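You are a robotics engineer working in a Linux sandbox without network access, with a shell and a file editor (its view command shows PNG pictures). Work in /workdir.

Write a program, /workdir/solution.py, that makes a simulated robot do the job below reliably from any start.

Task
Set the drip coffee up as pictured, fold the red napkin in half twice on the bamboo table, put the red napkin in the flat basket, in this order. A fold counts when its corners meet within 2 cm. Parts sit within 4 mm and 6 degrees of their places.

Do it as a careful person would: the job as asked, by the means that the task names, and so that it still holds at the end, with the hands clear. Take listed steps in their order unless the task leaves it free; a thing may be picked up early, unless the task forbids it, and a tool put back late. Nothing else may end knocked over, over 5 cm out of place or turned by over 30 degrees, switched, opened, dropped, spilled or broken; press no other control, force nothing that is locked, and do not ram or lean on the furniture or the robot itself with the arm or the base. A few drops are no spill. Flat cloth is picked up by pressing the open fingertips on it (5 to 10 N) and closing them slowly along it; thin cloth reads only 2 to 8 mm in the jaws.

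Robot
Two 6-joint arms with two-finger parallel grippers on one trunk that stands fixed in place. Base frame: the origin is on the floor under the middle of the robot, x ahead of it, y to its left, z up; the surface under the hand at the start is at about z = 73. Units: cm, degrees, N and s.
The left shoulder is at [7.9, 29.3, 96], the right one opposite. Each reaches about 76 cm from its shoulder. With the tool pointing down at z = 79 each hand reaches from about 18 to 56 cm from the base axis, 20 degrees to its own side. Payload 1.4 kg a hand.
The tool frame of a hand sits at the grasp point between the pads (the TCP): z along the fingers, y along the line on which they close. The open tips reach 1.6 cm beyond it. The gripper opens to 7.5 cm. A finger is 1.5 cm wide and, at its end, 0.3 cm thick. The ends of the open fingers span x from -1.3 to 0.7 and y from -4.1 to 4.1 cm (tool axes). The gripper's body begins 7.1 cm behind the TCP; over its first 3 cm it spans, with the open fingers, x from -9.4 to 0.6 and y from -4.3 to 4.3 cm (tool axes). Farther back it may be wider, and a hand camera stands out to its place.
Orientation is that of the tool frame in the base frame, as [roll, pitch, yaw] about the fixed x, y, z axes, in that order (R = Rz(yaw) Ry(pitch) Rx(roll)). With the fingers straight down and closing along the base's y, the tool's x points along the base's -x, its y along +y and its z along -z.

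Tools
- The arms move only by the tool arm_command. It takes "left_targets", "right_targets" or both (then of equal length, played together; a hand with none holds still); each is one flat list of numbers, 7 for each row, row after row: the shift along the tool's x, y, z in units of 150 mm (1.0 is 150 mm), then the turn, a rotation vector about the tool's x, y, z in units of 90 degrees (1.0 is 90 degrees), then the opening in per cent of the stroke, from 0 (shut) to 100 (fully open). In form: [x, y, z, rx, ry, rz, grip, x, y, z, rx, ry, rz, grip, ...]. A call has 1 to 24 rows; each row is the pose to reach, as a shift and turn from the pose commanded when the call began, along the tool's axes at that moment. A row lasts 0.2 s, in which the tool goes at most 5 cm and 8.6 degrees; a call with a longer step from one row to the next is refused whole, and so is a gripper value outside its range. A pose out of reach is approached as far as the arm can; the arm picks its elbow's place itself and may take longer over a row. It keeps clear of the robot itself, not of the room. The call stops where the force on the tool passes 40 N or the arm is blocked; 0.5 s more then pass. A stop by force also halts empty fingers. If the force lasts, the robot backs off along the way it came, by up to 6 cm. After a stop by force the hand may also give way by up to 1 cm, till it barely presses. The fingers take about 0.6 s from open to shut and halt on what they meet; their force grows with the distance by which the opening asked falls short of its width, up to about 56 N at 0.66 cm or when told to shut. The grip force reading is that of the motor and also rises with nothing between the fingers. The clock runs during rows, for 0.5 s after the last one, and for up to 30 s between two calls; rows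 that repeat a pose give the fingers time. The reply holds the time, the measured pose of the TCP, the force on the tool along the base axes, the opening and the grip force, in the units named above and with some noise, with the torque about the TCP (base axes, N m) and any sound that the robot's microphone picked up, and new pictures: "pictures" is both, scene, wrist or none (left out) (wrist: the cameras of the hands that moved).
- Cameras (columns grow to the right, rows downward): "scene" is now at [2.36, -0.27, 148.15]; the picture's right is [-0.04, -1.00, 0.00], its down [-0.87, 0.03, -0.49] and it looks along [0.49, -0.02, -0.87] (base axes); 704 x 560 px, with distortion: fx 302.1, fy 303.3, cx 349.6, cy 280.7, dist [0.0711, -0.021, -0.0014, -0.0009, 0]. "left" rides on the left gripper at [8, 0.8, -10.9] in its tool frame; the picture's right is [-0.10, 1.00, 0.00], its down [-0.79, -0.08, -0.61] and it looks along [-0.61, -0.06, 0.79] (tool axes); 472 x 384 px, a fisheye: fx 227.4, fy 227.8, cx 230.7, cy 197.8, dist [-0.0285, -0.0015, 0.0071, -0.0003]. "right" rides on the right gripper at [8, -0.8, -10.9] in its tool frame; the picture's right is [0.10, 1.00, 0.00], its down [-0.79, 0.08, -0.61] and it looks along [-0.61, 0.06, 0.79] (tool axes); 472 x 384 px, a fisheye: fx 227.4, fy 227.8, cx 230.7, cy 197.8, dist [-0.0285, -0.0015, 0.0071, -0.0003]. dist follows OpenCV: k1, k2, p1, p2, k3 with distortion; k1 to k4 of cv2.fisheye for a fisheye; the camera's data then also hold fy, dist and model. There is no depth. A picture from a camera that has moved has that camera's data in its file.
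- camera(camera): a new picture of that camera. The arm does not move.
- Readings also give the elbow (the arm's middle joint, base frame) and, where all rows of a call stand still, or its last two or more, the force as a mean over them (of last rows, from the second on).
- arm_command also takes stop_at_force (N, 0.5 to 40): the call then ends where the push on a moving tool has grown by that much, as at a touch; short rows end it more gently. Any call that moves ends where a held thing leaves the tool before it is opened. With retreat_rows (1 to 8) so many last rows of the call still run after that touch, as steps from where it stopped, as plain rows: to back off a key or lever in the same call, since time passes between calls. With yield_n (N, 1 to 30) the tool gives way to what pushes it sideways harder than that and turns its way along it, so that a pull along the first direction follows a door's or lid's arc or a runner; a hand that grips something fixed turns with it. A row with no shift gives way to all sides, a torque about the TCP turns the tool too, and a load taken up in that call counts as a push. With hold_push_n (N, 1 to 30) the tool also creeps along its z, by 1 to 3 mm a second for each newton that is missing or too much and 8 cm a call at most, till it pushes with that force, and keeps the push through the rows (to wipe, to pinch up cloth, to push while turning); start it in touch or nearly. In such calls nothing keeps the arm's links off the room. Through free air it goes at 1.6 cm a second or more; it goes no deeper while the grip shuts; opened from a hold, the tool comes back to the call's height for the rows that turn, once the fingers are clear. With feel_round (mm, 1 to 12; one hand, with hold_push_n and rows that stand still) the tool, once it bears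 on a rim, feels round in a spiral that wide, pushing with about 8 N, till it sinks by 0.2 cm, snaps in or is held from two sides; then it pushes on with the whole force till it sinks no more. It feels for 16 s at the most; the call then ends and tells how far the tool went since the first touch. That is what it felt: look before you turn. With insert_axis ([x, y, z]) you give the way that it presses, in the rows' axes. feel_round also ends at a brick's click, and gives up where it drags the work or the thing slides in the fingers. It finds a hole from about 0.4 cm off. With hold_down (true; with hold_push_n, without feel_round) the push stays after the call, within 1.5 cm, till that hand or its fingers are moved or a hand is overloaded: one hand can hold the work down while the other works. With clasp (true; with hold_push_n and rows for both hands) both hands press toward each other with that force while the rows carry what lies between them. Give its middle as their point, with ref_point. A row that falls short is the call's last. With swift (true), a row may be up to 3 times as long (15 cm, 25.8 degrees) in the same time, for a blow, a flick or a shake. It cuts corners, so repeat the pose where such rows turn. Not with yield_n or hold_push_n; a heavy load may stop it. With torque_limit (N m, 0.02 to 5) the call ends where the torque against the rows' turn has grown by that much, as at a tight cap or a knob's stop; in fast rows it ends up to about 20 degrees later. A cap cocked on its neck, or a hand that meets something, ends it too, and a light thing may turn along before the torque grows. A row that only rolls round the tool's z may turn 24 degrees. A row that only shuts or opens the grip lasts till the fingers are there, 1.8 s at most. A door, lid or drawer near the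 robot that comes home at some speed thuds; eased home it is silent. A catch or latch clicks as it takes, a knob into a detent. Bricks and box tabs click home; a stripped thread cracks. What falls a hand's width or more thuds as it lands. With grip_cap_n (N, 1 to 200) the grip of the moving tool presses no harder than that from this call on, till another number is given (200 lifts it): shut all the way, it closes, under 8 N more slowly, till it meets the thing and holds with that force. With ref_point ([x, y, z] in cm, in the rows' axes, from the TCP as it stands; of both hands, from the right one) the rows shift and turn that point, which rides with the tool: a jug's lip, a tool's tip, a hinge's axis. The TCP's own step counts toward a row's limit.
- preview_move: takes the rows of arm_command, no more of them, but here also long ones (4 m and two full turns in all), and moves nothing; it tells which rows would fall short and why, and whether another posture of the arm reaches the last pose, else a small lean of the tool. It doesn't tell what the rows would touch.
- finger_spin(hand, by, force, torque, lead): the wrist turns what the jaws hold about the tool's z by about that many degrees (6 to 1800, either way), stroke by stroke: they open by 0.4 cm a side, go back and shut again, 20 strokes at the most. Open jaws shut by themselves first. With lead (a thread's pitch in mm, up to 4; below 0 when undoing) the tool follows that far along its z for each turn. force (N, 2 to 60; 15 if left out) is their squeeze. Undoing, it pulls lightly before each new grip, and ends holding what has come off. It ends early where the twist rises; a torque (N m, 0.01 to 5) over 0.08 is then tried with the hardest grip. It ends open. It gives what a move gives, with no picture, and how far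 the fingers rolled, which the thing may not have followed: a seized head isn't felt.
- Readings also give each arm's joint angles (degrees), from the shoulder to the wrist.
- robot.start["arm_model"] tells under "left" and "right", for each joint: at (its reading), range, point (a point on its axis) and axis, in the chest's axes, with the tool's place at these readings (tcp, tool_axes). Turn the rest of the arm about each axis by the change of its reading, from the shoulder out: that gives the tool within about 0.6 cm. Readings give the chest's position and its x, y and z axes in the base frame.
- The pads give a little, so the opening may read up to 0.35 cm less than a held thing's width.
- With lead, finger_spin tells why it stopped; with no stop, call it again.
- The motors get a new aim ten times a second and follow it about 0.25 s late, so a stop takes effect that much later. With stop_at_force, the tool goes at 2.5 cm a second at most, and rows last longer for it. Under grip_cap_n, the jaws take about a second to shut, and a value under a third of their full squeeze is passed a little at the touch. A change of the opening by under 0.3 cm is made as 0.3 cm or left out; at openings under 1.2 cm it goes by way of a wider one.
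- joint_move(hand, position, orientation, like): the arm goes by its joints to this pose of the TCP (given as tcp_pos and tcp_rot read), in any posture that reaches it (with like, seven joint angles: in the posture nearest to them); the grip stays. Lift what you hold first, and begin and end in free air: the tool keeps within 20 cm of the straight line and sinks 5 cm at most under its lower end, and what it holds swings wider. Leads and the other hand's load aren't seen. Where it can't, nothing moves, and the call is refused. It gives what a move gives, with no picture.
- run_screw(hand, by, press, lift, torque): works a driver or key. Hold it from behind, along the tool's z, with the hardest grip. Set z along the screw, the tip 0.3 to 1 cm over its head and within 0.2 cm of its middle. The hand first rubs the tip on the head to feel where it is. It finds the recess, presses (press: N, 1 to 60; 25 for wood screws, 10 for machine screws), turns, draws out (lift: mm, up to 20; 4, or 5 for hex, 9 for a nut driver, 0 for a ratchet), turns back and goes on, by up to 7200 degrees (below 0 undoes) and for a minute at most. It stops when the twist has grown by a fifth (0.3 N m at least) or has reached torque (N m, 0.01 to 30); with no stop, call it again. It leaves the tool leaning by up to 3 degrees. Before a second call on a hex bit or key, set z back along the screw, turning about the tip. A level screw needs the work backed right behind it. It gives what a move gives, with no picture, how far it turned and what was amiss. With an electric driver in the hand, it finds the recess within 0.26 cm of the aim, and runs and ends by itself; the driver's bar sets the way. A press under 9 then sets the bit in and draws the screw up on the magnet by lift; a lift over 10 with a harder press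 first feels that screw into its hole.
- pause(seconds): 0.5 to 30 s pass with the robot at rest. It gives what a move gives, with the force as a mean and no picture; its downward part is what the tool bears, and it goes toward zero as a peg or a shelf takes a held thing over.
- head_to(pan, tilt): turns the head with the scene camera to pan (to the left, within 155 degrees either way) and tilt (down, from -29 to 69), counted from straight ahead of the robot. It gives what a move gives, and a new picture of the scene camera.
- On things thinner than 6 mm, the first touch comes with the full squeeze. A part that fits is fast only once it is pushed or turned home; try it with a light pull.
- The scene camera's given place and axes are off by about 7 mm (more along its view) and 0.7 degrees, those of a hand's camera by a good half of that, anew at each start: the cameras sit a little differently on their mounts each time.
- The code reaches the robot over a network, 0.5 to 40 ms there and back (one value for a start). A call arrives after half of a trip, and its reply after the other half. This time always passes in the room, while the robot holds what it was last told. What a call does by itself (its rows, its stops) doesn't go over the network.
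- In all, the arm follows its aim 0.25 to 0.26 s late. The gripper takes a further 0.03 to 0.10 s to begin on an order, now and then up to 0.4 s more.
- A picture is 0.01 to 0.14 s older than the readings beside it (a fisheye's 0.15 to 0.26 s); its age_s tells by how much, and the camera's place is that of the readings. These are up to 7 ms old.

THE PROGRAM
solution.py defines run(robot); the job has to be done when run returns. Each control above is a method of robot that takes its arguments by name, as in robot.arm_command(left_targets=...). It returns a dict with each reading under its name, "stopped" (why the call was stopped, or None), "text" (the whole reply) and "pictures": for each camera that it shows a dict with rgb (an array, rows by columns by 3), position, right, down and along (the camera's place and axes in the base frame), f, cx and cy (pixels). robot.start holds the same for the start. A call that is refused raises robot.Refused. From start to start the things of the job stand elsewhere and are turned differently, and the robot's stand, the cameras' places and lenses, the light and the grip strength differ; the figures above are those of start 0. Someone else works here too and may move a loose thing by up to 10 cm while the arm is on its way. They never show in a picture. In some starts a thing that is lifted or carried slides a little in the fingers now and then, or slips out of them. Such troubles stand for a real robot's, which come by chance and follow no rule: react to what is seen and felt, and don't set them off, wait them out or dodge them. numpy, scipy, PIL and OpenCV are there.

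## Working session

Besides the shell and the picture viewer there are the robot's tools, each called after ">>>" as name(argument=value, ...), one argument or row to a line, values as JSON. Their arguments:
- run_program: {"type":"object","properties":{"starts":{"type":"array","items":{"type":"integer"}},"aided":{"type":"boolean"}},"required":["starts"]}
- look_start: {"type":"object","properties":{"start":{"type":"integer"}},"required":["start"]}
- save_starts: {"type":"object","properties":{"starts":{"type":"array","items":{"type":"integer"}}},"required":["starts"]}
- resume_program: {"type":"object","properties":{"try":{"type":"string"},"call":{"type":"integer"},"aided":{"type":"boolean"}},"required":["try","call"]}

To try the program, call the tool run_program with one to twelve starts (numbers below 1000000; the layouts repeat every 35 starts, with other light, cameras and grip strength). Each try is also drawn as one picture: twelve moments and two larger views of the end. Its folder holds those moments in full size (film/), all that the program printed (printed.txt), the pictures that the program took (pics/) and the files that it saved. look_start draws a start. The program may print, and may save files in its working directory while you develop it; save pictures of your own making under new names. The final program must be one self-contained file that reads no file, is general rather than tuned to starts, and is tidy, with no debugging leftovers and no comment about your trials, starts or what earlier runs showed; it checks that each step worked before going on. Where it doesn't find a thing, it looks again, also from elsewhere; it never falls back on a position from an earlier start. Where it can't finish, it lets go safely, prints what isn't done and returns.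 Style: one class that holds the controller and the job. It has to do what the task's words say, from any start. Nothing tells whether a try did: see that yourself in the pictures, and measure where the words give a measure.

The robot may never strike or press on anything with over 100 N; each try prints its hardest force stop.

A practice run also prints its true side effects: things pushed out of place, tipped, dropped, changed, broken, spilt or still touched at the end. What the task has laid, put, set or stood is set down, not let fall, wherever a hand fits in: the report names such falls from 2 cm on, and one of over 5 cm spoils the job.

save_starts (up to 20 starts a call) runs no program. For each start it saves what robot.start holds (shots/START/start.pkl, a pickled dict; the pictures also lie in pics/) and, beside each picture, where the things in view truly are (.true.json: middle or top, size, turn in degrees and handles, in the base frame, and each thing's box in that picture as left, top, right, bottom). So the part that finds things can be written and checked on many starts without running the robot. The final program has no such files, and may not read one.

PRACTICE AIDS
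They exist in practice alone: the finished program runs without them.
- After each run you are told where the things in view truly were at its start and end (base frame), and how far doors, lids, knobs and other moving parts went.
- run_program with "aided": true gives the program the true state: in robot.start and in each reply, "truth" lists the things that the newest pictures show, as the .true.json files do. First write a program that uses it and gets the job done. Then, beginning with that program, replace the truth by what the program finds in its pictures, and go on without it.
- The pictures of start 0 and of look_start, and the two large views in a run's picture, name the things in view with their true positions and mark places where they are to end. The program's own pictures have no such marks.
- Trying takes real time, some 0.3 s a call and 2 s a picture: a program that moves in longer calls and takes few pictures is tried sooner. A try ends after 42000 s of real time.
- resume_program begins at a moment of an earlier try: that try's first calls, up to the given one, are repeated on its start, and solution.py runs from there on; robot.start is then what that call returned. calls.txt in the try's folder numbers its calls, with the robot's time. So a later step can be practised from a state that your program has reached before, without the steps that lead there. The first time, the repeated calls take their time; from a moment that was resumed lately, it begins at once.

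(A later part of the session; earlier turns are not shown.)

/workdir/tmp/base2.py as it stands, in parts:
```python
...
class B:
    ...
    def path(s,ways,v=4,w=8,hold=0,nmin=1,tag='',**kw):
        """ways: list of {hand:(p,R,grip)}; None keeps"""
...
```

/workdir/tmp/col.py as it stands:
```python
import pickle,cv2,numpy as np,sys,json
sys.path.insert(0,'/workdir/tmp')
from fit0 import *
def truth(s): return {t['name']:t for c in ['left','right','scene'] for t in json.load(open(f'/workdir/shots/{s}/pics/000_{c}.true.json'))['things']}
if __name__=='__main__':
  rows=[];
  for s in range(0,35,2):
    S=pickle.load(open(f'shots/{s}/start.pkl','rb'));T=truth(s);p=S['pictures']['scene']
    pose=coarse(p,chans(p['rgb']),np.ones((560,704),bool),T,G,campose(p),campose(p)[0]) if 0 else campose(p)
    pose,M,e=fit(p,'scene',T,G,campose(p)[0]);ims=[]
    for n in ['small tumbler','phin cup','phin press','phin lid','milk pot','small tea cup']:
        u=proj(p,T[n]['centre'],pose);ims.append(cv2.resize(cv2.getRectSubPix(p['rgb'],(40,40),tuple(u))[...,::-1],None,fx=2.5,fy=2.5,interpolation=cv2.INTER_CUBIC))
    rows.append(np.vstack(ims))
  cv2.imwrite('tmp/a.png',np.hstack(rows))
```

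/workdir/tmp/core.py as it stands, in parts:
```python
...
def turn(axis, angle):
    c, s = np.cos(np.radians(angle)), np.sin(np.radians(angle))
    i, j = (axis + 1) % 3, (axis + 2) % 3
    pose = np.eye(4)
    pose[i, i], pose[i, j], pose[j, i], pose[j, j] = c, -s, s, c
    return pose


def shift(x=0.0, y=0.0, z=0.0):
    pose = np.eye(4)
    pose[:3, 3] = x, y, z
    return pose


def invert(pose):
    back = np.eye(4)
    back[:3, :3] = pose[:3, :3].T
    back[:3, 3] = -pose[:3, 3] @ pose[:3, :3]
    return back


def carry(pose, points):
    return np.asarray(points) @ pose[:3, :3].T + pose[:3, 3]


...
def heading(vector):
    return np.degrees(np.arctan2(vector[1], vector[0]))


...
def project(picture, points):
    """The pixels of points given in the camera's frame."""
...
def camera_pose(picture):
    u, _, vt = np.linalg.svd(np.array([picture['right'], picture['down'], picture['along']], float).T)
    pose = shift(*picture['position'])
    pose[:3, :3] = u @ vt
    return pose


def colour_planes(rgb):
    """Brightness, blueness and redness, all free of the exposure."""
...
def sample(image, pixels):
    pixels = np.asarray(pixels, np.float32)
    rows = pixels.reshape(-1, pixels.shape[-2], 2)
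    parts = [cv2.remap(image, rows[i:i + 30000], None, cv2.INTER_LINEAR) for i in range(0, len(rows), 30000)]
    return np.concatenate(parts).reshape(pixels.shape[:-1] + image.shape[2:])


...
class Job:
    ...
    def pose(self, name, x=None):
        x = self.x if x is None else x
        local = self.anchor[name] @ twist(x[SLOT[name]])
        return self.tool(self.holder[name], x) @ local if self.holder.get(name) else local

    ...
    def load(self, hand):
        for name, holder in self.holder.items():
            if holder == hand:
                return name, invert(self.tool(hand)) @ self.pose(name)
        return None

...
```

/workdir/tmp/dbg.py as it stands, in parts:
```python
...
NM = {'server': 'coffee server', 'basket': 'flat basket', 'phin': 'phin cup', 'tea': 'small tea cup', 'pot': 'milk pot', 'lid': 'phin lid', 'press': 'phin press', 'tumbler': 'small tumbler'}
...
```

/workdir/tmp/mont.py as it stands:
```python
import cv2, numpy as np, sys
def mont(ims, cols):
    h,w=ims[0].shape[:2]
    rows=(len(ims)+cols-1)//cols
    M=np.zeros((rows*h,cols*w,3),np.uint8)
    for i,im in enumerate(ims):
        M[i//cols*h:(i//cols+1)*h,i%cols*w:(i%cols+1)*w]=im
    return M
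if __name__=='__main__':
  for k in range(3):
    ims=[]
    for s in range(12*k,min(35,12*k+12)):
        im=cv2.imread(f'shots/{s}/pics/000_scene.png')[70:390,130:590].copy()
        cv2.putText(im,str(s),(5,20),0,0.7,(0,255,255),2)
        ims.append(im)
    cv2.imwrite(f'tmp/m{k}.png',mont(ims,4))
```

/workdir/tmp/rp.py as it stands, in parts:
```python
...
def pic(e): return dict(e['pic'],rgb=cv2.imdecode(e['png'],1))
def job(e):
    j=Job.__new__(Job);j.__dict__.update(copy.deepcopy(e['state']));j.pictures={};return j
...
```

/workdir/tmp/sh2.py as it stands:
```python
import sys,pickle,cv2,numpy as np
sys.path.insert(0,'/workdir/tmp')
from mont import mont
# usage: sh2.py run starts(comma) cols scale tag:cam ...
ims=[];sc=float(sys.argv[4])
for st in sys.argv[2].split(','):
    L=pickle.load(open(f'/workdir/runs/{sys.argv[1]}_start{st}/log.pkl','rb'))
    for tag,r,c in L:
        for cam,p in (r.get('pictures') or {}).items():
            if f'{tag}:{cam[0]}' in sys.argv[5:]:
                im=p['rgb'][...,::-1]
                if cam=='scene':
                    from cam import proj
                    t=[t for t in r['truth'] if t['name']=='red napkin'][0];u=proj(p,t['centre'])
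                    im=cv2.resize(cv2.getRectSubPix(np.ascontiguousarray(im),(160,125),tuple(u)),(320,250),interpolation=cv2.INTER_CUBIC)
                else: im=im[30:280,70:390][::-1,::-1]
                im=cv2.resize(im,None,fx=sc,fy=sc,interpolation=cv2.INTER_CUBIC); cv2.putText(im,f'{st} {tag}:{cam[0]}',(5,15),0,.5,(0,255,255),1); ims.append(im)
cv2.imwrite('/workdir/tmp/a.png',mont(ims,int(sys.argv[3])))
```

```bash
cd /workdir; python3 - <<'E'
import json,numpy as np
np.set_printoptions(precision=1,suppress=True,linewidth=200)
for s in range(35):
    T={}
    for c in ('left','right','scene'):
        d=json.load(open(f'shots/{s}/pics/000_{c}.true.json'))
        for t in d['things']: T[t['name']]=t
    n=T['red napkin'];C=np.array(n['own_corners'])[:,:2]
    o=np.argsort(C[:,0]);near=sorted(o[:2],key=lambda i:-C[i,1]);far=sorted(o[2:],key=lambda i:-C[i,1])
    sv=T['coffee server'];b=T['flat basket'];tb=T.get('bamboo table',{'top':[0,0,0],'size':[0,0]})
    print(s,'edge %.1f'%(tb['top'][0]-tb['size'][1]/2),tb['size'][1],'NL',C[near[0]],'NR',C[near[1]],'FL',C[far[0]],'FR',C[far[1]],'srv',np.array(sv['centre'][:2]),round(sv['yaw']),'bk',np.array(b['centre'][:2]),round(b.get('yaw',0)))
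E
```

```text
0 edge 25.5 69.0 NL [30.3 34.8] NR [31.8  4.6] FL [60.6 35.8] FR [62.1  5.6] srv [54.8 -5.6] -92 bk [ 43.6 -31.4] -91
1 edge 30.5 69.0 NL [34.8 25.3] NR [38.  -4.8] FL [65.  27.9] FR [68.2 -2.1] srv [ 61.7 -20.1] -80 bk [ 48.1 -43.2] -91
2 edge 30.5 69.0 NL [31.4 38.1] NR [30.1  7.9] FL [61.7 36.2] FR [60.4  6. ] srv [61.3 -5. ] -93 bk [ 45.3 -32.7] -99
3 edge 30.5 69.0 NL [33.8 32.6] NR [35.1  2.3] FL [64.1 33.3] FR [65.4  3. ] srv [ 61.6 -13.7] -80 bk [ 53.9 -37.5] -92
4 edge 30.5 69.0 NL [36. 38.] NR [34.8  7.8] FL [66.3 36.3] FR [65.1  6.1] srv [67. -5.] -83 bk [ 45.9 -33.3] -85
5 edge 35.5 69.0 NL [43.5 28.6] NR [42.5 -1.7] FL [73.8 26.9] FR [72.8 -3.3] srv [ 70.4 -15. ] -79 bk [ 53.5 -42.6] -90
6 edge 25.5 69.0 NL [29.3 23.1] NR [29.8 -7.2] FL [59.6 23. ] FR [60.2 -7.3] srv [ 56.1 -22.8] -94 bk [ 42.6 -47.4] -85
7 edge 20.5 69.0 NL [22.8 23.2] NR [21. -7.] FL [53.  20.9] FR [51.3 -9.3] srv [ 51.9 -24.5] -72 bk [ 35.7 -47.6] -91
8 edge 20.5 69.0 NL [26.1 30.3] NR [28.   0.1] FL [56.4 31.7] FR [58.4  1.5] srv [ 50.9 -15.8] -81 bk [ 37.7 -37.7] -93
9 edge 35.5 69.0 NL [39.  23.4] NR [36.3 -6.7] FL [69.2 20. ] FR [ 66.5 -10.1] srv [ 64.5 -24. ] -90 bk [ 54.  -48.4] -94
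10 edge 30.5 69.0 NL [32.7 38.7] NR [32.4  8.4] FL [63.  37.8] FR [62.8  7.6] srv [65.5 -5.9] -104 bk [ 45.8 -32.6] -92
11 edge 25.5 69.0 NL [27.7 39. ] NR [26.5  8.8] FL [58.  37.2] FR [56.8  7. ] srv [55.7 -7.2] -81 bk [ 41.9 -32.8] -88
12 edge 30.5 69.0 NL [33.3 27.4] NR [32.8 -2.9] FL [63.6 26.3] FR [63.2 -3.9] srv [ 61.4 -17.6] -85 bk [ 46.  -42.3] -90
13 edge 30.5 69.0 NL [34.6 41.8] NR [34.3 11.5] FL [64.9 40.9] FR [64.7 10.7] srv [58.  -4.6] -87 bk [ 49.9 -29.1] -90
14 edge 30.5 69.0 NL [36.3 33.9] NR [35.2  3.6] FL [66.6 32.2] FR [65.6  2. ] srv [ 59.5 -14. ] -90 bk [ 51.1 -37.7] -93
15 edge 30.5 69.0 NL [32.3 36. ] NR [32.8  5.8] FL [62.6 36. ] FR [63.2  5.8] srv [60.5 -4.2] -93 bk [ 54.9 -32.8] -88
16 edge 35.5 69.0 NL [40.9 23.9] NR [38.9 -6.2] FL [71.2 21.3] FR [69.1 -8.9] srv [ 65.5 -25.1] -95 bk [ 54.5 -48. ] -83
17 edge 35.5 69.0 NL [39.6 26.8] NR [39.3 -3.5] FL [69.9 25.9] FR [69.7 -4.3] srv [ 66.1 -21.6] -89 bk [ 51.1 -42.9] -86
18 edge 35.5 69.0 NL [42.1 36.9] NR [43.8  6.6] FL [72.4 37.9] FR [74.1  7.7] srv [67.1 -9.7] -75 bk [ 51.7 -33.4] -88
19 edge 25.5 69.0 NL [29.4 30.9] NR [31.9  0.7] FL [59.7 32.8] FR [62.2  2.7] srv [ 62.2 -14. ] -91 bk [ 41.  -37.3] -90
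20 edge 25.5 69.0 NL [28.8 38.1] NR [25.7  8. ] FL [58.9 34.5] FR [55.9  4.4] srv [54.5 -9. ] -90 bk [ 37.8 -32.6] -91
21 edge 30.5 69.0 NL [31.3 27.3] NR [32.4 -2.9] FL [61.6 27.9] FR [62.8 -2.3] srv [ 59.7 -15. ] -89 bk [ 47.9 -42. ] -85
22 edge 0.0 0 NL [44.  38.5] NR [40.9  8.4] FL [74.1 34.9] FR [71.1  4.8] srv [64.7 -8.4] -95 bk [ 53.6 -33.2] -92
23 edge 30.5 69.0 NL [32.  21.8] NR [32.7 -8.4] FL [62.3 22. ] FR [63.1 -8.2] srv [ 64.5 -23.6] 3 bk [ 51.  -47.1] -87
24 edge 35.5 69.0 NL [42.6 28.5] NR [38.7 -1.5] FL [72.6 24. ] FR [68.7 -6. ] srv [ 66.7 -19.1] -71 bk [ 58.1 -43. ] -87
25 edge 35.5 69.0 NL [42.1 33.2] NR [41.6  2.9] FL [72.4 32.1] FR [72.   1.9] srv [ 64.9 -10.9] -93 bk [ 52.3 -37.7] -83
26 edge 25.5 69.0 NL [25.7 27.3] NR [25.2 -2.9] FL [56.1 26.2] FR [55.5 -4.1] srv [ 55.  -18.4] -89 bk [ 44.1 -43.2] -88
27 edge 35.5 69.0 NL [39.6 26.8] NR [39.3 -3.5] FL [69.9 25.9] FR [69.7 -4.3] srv [ 66.2 -21.4] 91 bk [ 55.3 -42.5] -88
28 edge 30.5 69.0 NL [38.4 43.5] NR [37.9 13.2] FL [68.8 42.3] FR [68.2 12. ] srv [61.9 -2.4] 81 bk [ 59.5 -27.6] -82
29 edge 20.5 69.0 NL [21.8 28.6] NR [22.1 -1.7] FL [52.1 28.3] FR [52.5 -1.9] srv [ 50.4 -17.5] -91 bk [ 39.2 -43.3] -89
30 edge 35.5 69.0 NL [40.1 33. ] NR [39.8  2.7] FL [70.4 32.1] FR [70.2  1.9] srv [ 65.9 -15.3] -85 bk [ 53.  -37.4] -92
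31 edge 35.5 69.0 NL [42.8 28.5] NR [39.9 -1.6] FL [73.  24.9] FR [70.1 -5.2] srv [ 67.7 -15.9] -89 bk [ 52.5 -42.2] -92
32 edge 30.5 69.0 NL [31.1 32.8] NR [31.8  2.5] FL [61.5 32.9] FR [62.1  2.6] srv [ 63.3 -13. ] -94 bk [ 46.  -37.3] -90
33 edge 25.5 69.0 NL [33.4 28.2] NR [32.6 -2. ] FL [63.7 26.8] FR [62.9 -3.4] srv [ 60.7 -21.8] -89 bk [ 41.3 -43.1] -85
34 edge 30.5 69.0 NL [34.6 31.8] NR [34.3  1.5] FL [64.9 30.9] FR [64.7  0.7] srv [ 60.2 -13.4] -90 bk [ 46.3 -37.5] -94
```

```bash
cd /workdir; python3 - <<'E'
import cv2,sys
sys.path.insert(0,'tmp')
from mont import mont
ims=[cv2.imread(f'shots/{s}/pics/000_left.png') for s in (0,4,9)]+[cv2.imread(f'runs/009_start6/pics/{n}.png') for n in ('004_left','008_left','008_right')]
cv2.imwrite('tmp/a.png',mont(ims,3))
E
```

```text
(no output)
```

View /workdir/tmp/a.png

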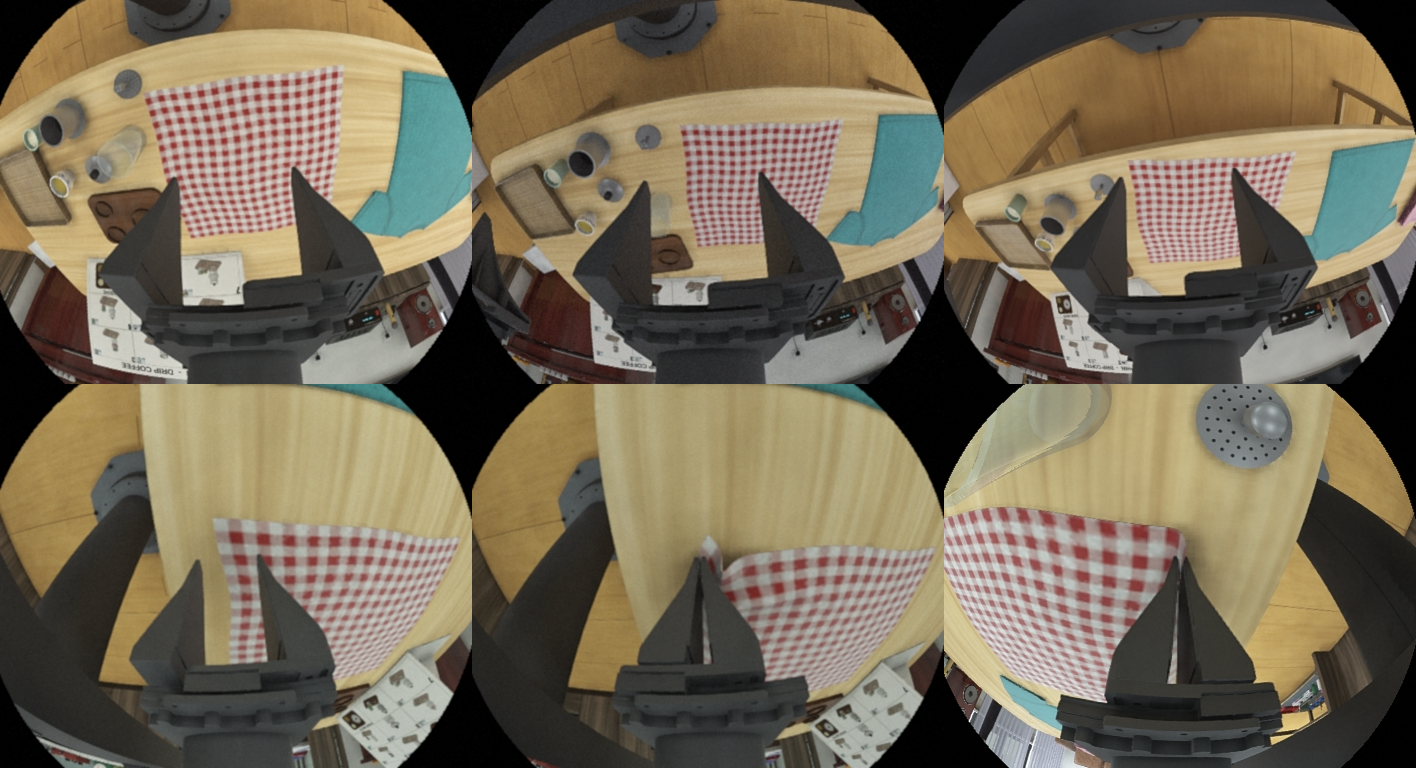

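```bash
cd /workdir; cat > tmp/ortho.py <<'E'
import pickle,cv2,numpy as np,sys,json
sys.path.insert(0,'/workdir/tmp')
from core import *
from col import truth
from mont import mont
np.set_printoptions(precision=2,suppress=True,linewidth=200)
def ortho(p,eye,frame,half=20,res=10,z=0.15,img=None):
    g=(np.arange(2*half*res)+.5)/res-half
    X,Y=np.meshgrid(-g,-g,indexing='ij')
    P=np.dstack([X,Y,np.full_like(X,z)])
    u=project(p,carry(invert(eye)@frame,P))
    return sample(p['rgb'] if img is None else img,u)
def corners(T):
    C=np.array(T['red napkin']['own_corners']);return C
if __name__=='__main__':
  ims=[]
  for s in (0,4,7,8,11,19,23,29):
    S=pickle.load(open(f'shots/{s}/start.pkl','rb'));T=truth(s);C=corners(T)
    ex=C[2]+C[3]-C[0]-C[1];fr=shift(*C.mean(0)[:2],73)@turn(2,heading(ex));print(s,carry(invert(fr),C)[:,:2].ravel())
    p=S['pictures']['scene'];ims.append(ortho(p,camera_pose(p),fr,18,10)[...,::-1])
  cv2.imwrite('tmp/a.png',mont(ims,4))
E
python3 tmp/ortho.py
```

```text
0 [-15.41  15.12 -14.91 -15.12  15.41 -15.12  14.91  15.12]
4 [-15.42  15.11 -14.93 -15.11  15.42 -15.11  14.93  15.11]
7 [-15.42  15.12 -14.92 -15.12  15.47 -15.12  14.87  15.12]
8 [-15.44  15.13 -14.94 -15.13  15.49 -15.13  14.89  15.13]
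11 [-15.47  15.11 -14.88 -15.11  15.47 -15.11  14.88  15.11]
19 [-15.46  15.15 -14.9  -15.15  15.46 -15.1   14.9   15.1 ]
23 [-15.43  15.1  -14.92 -15.1   15.48 -15.1   14.87  15.1 ]
29 [-15.45  15.15 -14.9  -15.15  15.5  -15.1   14.85  15.1 ]
```

View /workdir/tmp/a.png

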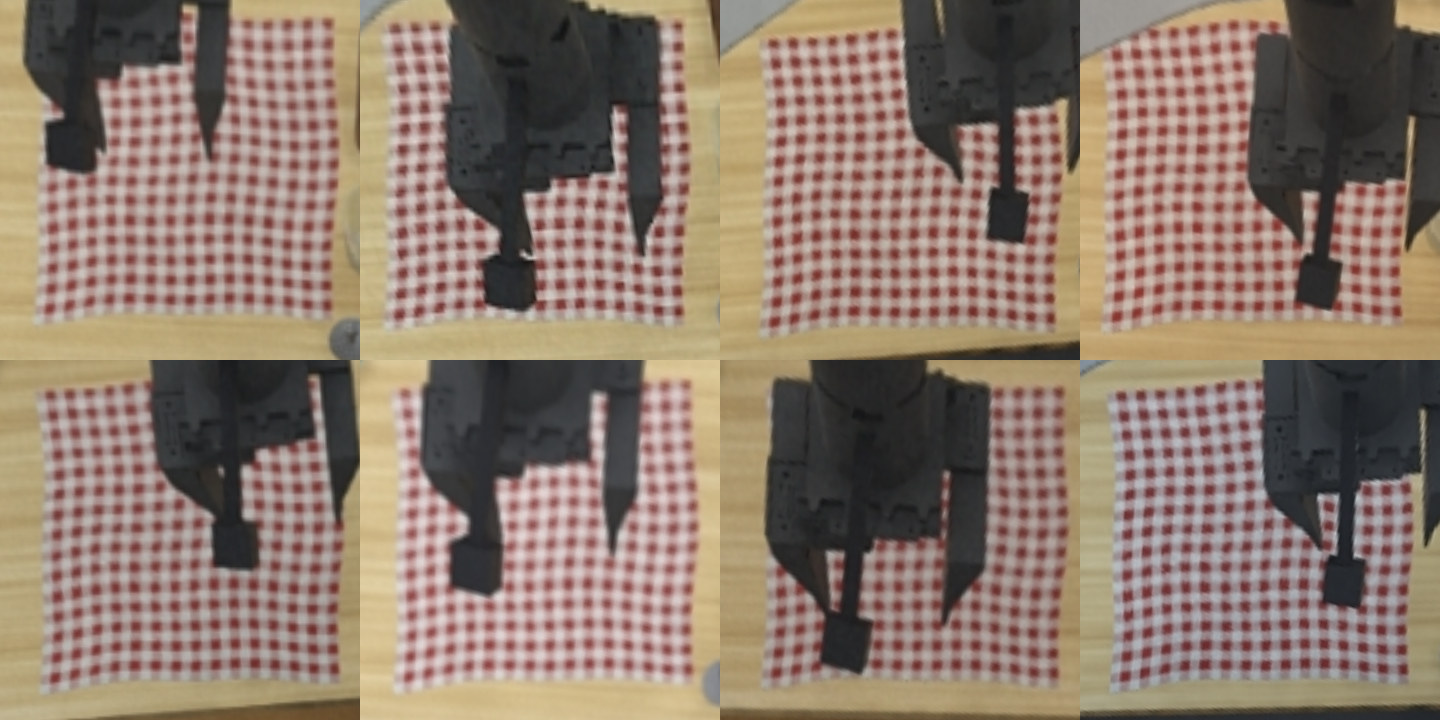

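```bash
cd /workdir; cat > tmp/outl.py <<'E'
from rp import *
from ortho import ortho
acc=[];rg=[]
for run in sorted(glob.glob('/workdir/runs/01[45]_*')):
    L=load(run.split('/')[-1]);e=L[0]
    # first scene obs: redo survey
    j=job(L[1]);p=pic(e);j.pictures['scene']=dict(p,pose=camera_pose(p),planes=colour_planes(p['rgb']))
    C=np.array(L[1]['state']['truth']['red napkin']['own_corners']);ex=C[2]+C[3]-C[0]-C[1];fr=shift(*C.mean(0)[:2],73)@turn(2,heading(ex))
    eye=j.eye('scene')
    # align believed frame to true frame by things
    T=L[1]['state']['truth']
    A=np.array([j.pose(n)[:2,3] for n in NM]);B=np.array([T[NM[n]]['centre'][:2] for n in NM])
    pl=j.pictures['scene']['planes']
    def O(f): return ortho(p,eye,f,18,10,img=pl)
    acc.append((O(fr),ortho(p,eye,fr,18,10)));print(run,(A-B).mean(0))
cv2.imwrite('/workdir/tmp/a.png',mont([a[1][...,::-1] for a in acc[:4]]+[cv2.cvtColor(np.clip((a[0][...,1]+.5)*400,0,255).astype('u1'),8) for a in acc[:4]]+[cv2.cvtColor(np.clip((a[0][...,1]+.7*a[0][...,2]+.4)*400,0,255).astype('u1'),8) for a in acc[:4]],4))
pickle.dump(acc,open('/workdir/tmp/acc.pkl','wb'))
E
cd tmp; python3 outl.py
```

```text
/workdir/runs/014_start1 [0.28 0.24]
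/workdir/runs/014_start41 [1.01 0.5 ]
/workdir/runs/014_start44 [0.11 0.7 ]
/workdir/runs/014_start47 [1.02 0.35]
/workdir/runs/014_start49 [-0.42 -0.87]
/workdir/runs/014_start56 [ 0.26 -0.04]
/workdir/runs/015_start41 [1.07 0.54]
/workdir/runs/015_start47 [1.04 0.36]
/workdir/runs/015_start49 [-0.42 -0.87]
/workdir/runs/015_start56 [ 0.34 -0.03]
```

View /workdir/tmp/a.png

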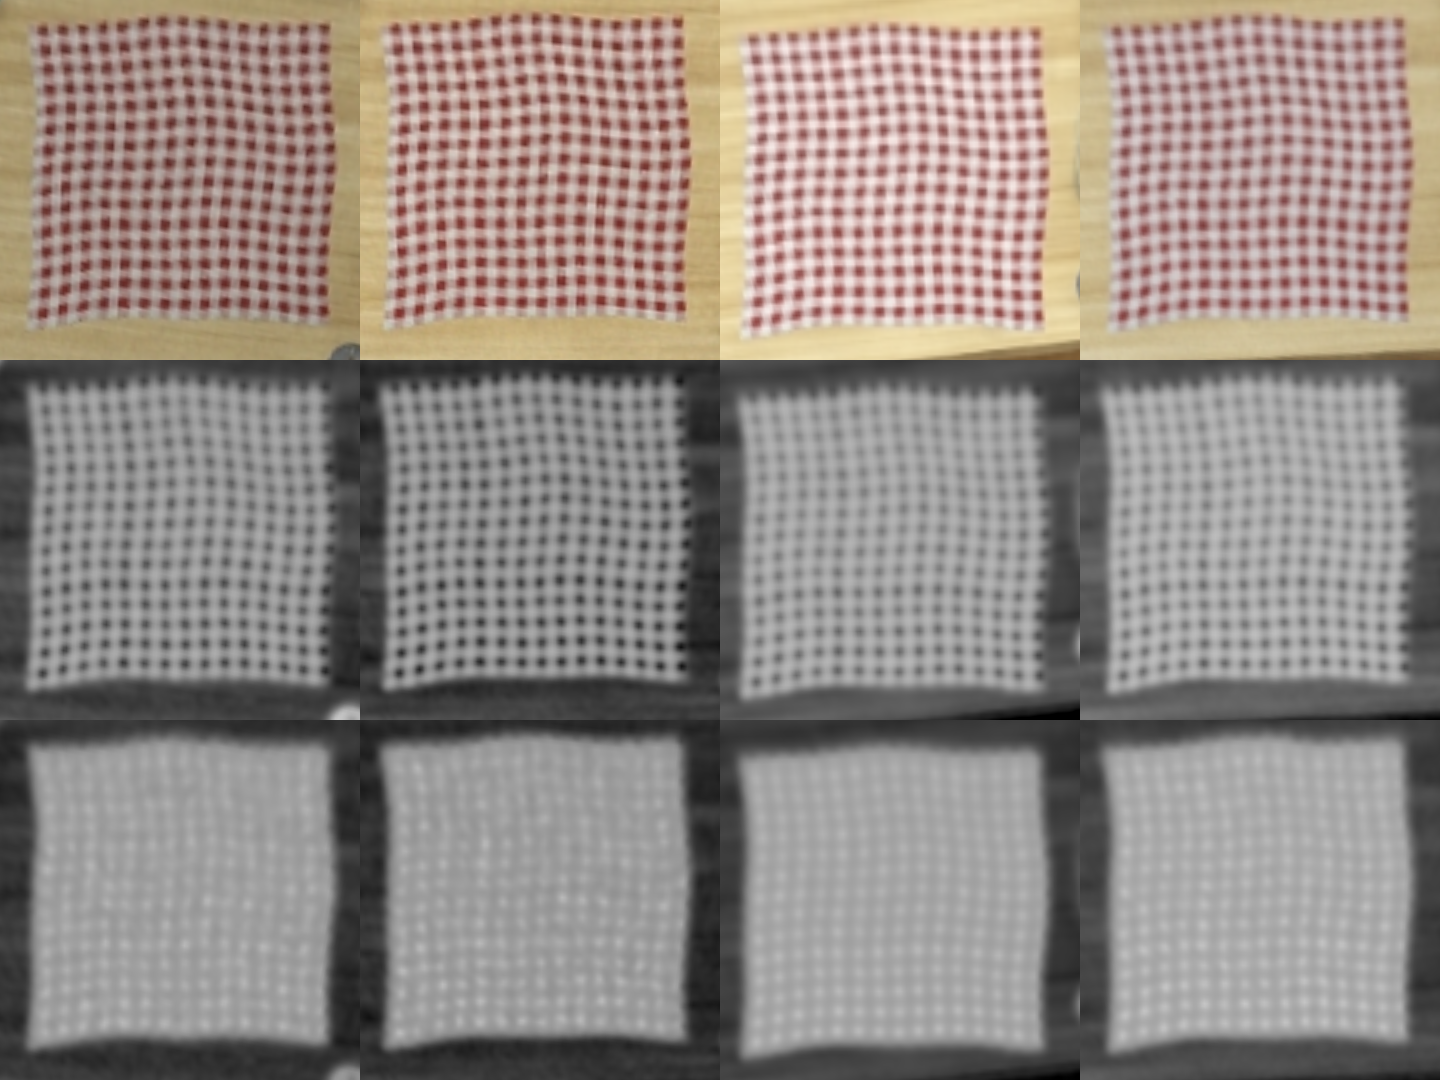

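```bash
cd /workdir/tmp; cat > outl2.py <<'E'
from rp import *
acc=pickle.load(open('acc.pkl','rb'))
pk=lambda a:(a[0][...,1]+.7*a[0][...,2]).astype('f4')
def cont(im):
    lo=np.median(im[:8]);hi=np.median(im[100:260,100:260]);lo=np.median(np.r_[im[50:300,:10].ravel(),im[:8,50:300].ravel()])
    big=cv2.resize(im,None,fx=4,fy=4,interpolation=cv2.INTER_CUBIC)
    cs,_=cv2.findContours((big>(lo+hi)/2).astype('u1'),0,1);c=max(cs,key=cv2.contourArea)[:,0]
    return np.column_stack([18-(c[:,1]+.5)/40,18-(c[:,0]+.5)/40]),hi-lo
TC=np.array([[-15.44,15.12],[-14.91,-15.12],[15.45,-15.12],[14.9,15.12]])
R=[]
for a in acc:
    c,d=cont(pk(a));Q=TC+c.mean(0)
    for it in range(4):
        H=cv2.getPerspectiveTransform(Q.astype('f4'),TC.astype('f4'));w=cv2.perspectiveTransform(c[None].astype('f4'),H)[0]
        lines=[]
        for i in range(4):
            A,B=TC[i],TC[(i+1)%4];t=(B-A)/norm(B-A);n=np.array([t[1],-t[0]]);s=(w-A)@t;o=(w-A)@n;Ln=norm(B-A)
            ends=[]
            for m,s0 in (((s>1)&(s<4)&(abs(o)<1.5),0),((s>Ln-4)&(s<Ln-1)&(abs(o)<1.5),Ln)):
                k=np.polyfit(s[m]-s0,o[m],1);ends.append(k[1])
            lines.append((n,ends))
        N=np.array([TC[i]+np.linalg.solve([lines[i][0],lines[i-1][0]],[lines[i][1][0],lines[i-1][1][1]]) for i in range(4)])
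        Q=cv2.perspectiveTransform(N[None].astype('f4'),np.linalg.inv(H))[0]
    prof=[]
    for i in range(4):
        A,B=TC[i],TC[(i+1)%4];t=(B-A)/norm(B-A);n=np.array([t[1],-t[0]]);s=(w-A)@t/norm(B-A);o=(w-A)@n
        prof.append([np.mean(o[(abs(s-k/12)<.032)&(abs(o)<1.5)]) for k in range(1,12)])
    R.append(prof);print(round(d,2),(Q-Q.mean(0)-TC).ravel())
R=np.array(R);print(R.mean(0));print(R.std(0).max(1))
E
python3 outl2.py
```

```text
0.27 [ 0.16  0.02 -0.04  0.12 -0.18 -0.03  0.06 -0.11]
0.28 [-0.24 -0.15  0.02 -0.21  0.19  0.13  0.03  0.23]
0.27 [-0.09 -0.04  0.15 -0.27  0.06  0.18 -0.12  0.13]
0.26 [-0.42 -0.37  0.09 -0.21  0.39  0.33 -0.06  0.24]
0.27 [-0.03 -0.13  0.11  0.23 -0.03  0.14 -0.04 -0.24]
0.28 [-0.15  0.03  0.01 -0.06 -0.07  0.09  0.21 -0.06]
0.28 [-0.19 -0.18  0.05 -0.19  0.18  0.16 -0.04  0.21]
0.26 [-0.43 -0.34  0.07 -0.28  0.39  0.33 -0.02  0.29]
0.27 [ 0.02 -0.13  0.12  0.23 -0.07  0.16 -0.06 -0.25]
0.28 [-0.1  -0.08  0.01 -0.05  0.08  0.1   0.01  0.02]
[[-0.39 -0.83 -1.17 -1.25 -1.12 -1.   -0.96 -1.   -0.94 -0.69 -0.31]
 [-0.11 -0.21 -0.12  0.11  0.39  0.61  0.63  0.46  0.2   0.1   0.02]
 [-0.03 -0.07 -0.04  0.2   0.57  0.75  0.7   0.42  0.15  0.06  0.06]
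 [-0.36 -0.68 -0.84 -0.82 -0.64 -0.54 -0.47 -0.5  -0.55 -0.44 -0.24]]
[0.07 0.09 0.09 0.05]
```

```bash
cd /workdir; python3 tmp/sh2.py 009 6 4 1.1 pinch:l pinch:r lift:l lift:r over:l over:r open:l open:r up:l up:r mid:s fold1:s
```

```text
(no output)
```

View /workdir/tmp/a.png

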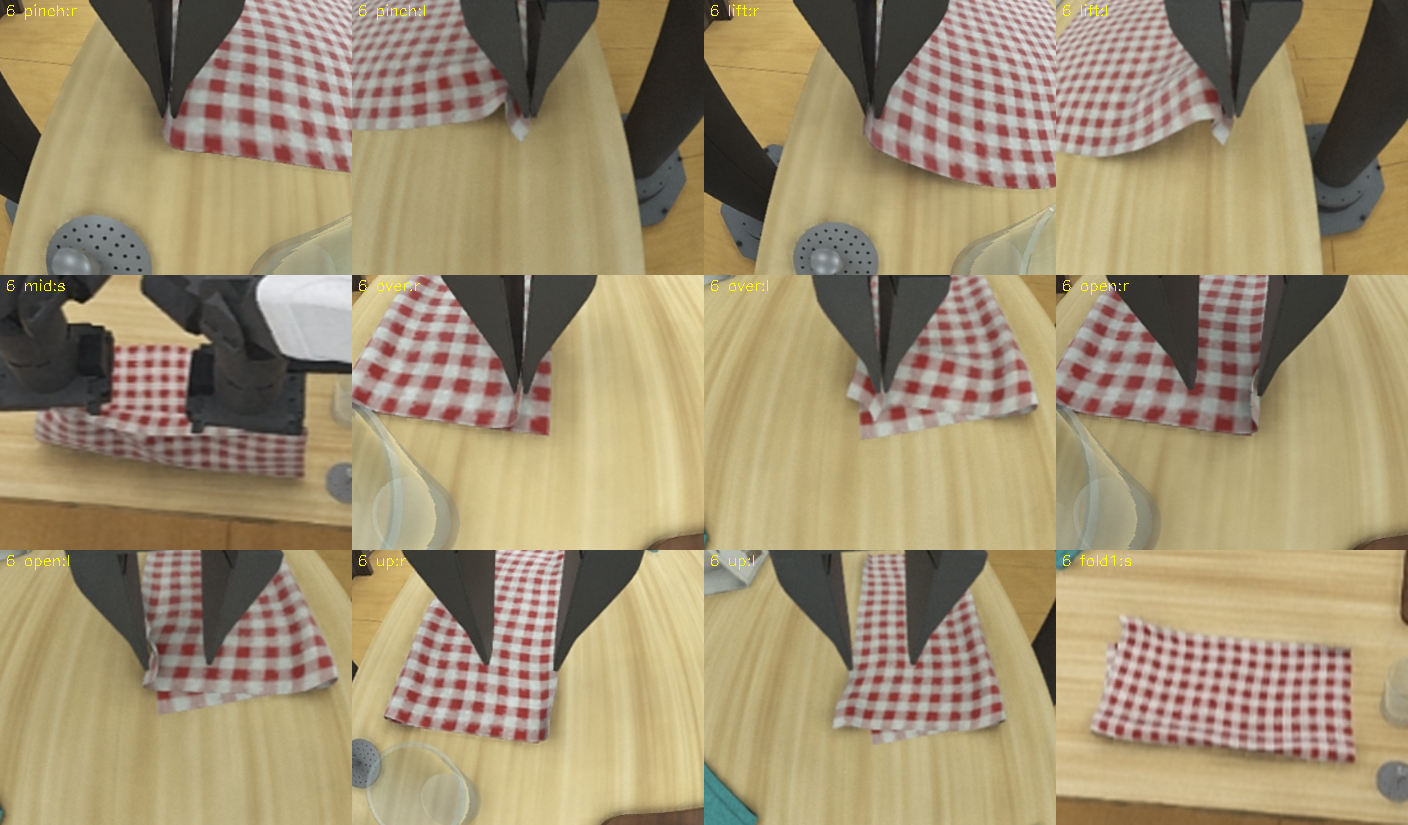

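```bash
cd /workdir/tmp; cat > edge1.py <<'E'
from rp import *
from ortho import ortho
from col import truth
ims=[]
for s in (0,2,5,7,8,9,16,23,26,29,31,32):
    S=pickle.load(open(f'/workdir/shots/{s}/start.pkl','rb'));T=truth(s);p=S['pictures']['scene'];e=T['bamboo table']['top'][0]-34.5
    pl=colour_planes(p['rgb']);fr=shift(e,0,73)
    o=ortho(p,camera_pose(p),fr,45,5,0,img=pl);rgb=ortho(p,camera_pose(p),fr,45,5,0)
    m=np.median(o[200:260,230:330],axis=1);t=np.median(m[:10],0)
    print(s,t,'\n  B',(100*(m[14:50:2,0]-t[0])).round().astype(int),'\n  Cb',(100*(m[14:50:2,1]-t[1])).round().astype(int))
    ims.append(rgb[150:290,:,::-1])
cv2.imwrite('a.png',mont(ims,3))
E
python3 edge1.py
```

```text
0 [ 0.87 -0.33  0.09] 
  B [  8   9   8   4 -11 -33 -34 -33 -33 -33 -33 -33 -32 -32 -32 -32 -32 -32] 
  Cb [ -2  -2  -3  -5  -8 -16 -19 -23 -25 -25 -24 -24 -25 -25 -24 -24 -24 -21]
2 [ 0.71 -0.29  0.09] 
  B [ 19  24  26  27  27  27  28  25  15 -10 -15 -19 -19 -19 -19 -19 -18 -18] 
  Cb [  0   1   1   0  -1  -1  -2  -4  -6 -15 -18 -25 -28 -28 -28 -28 -28 -28]
5 [ 0.98 -0.31  0.12] 
  B [  0   5   7   6   4   4   6   3   0 -10 -31 -40 -48 -51 -51 -50 -50 -50] 
  Cb [ -2   0   2   1   0   0   0  -2  -3  -5 -11 -15 -23 -28 -29 -29 -29 -28]
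7 [ 0.91 -0.35  0.11] 
  B [  5   4   3   2   2  -2  -6 -20 -47 -61 -65 -65 -65 -64 -64 -64 -65 -65] 
  Cb [-1 -1 -3 -3 -2 -4 -5 -6 -7  9 28 36 38 37 37 38 38 37]
8 [ 0.9  -0.38  0.14] 
  B [ -3  -3  -3  -6 -11 -22 -50 -59 -64 -64 -64 -63 -63 -63 -63 -62 -62 -62] 
  Cb [ -2  -3  -3  -4  -5  -6 -11   8  30  37  38  38  38  38  38  38  38  38]
9 [ 0.88 -0.18  0.07] 
  B [ 11  10  12  14  11   8   0 -22 -30 -39 -44 -44 -43 -43 -43 -42 -41 -41] 
  Cb [ -8  -9  -9  -9 -11 -13 -14 -21 -24 -33 -39 -39 -39 -39 -39 -39 -40 -39]
16 [ 0.84 -0.29  0.08] 
  B [ 10  13  14  11  11  13  12   9   5 -10 -24 -31 -38 -40 -39 -39 -39 -39] 
  Cb [ -2  -1   0  -1  -2  -2  -2  -4  -5 -10 -15 -20 -28 -32 -32 -31 -31 -31]
23 [ 0.96 -0.2   0.11] 
  B [ 11  10  12  13  10   5  -8 -30 -40 -46 -48 -48 -48 -47 -47 -46 -45 -45] 
  Cb [-12 -14 -14 -14 -15 -17 -18 -24 -29 -37 -39 -40 -40 -40 -40 -40 -40 -39]
26 [ 0.91 -0.32  0.1 ] 
  B [  7   7   3  -3 -26 -42 -42 -41 -41 -41 -41 -41 -41 -40 -40 -40 -40 -40] 
  Cb [ -1  -1  -3  -4  -9 -16 -20 -24 -26 -26 -26 -26 -26 -26 -26 -26 -24 -14]
29 [ 0.8  -0.24  0.05] 
  B [  7   7   6   1  -4 -27 -46 -52 -53 -52 -52 -52 -52 -52 -51 -51 -51 -51] 
  Cb [-2 -2 -2 -4 -5 -5  5 26 36 37 37 37 37 37 37 37 37 37]
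31 [ 1.02 -0.28  0.08] 
  B [  2   0  -4 -12 -31 -42 -49 -55 -55 -54 -54 -54 -53 -53 -52 -52 -51 -51] 
  Cb [ -1  -2  -4  -6 -12 -17 -23 -30 -31 -31 -31 -31 -31 -30 -30 -30 -30 -30]
32 [ 0.96 -0.33  0.09] 
  B [  5   6   4  -2 -20 -37 -42 -46 -46 -45 -45 -44 -43 -43 -42 -41 -41 -40] 
  Cb [ -1  -1  -3  -4  -9 -15 -19 -25 -27 -27 -27 -27 -27 -27 -27 -27 -27 -27]
```

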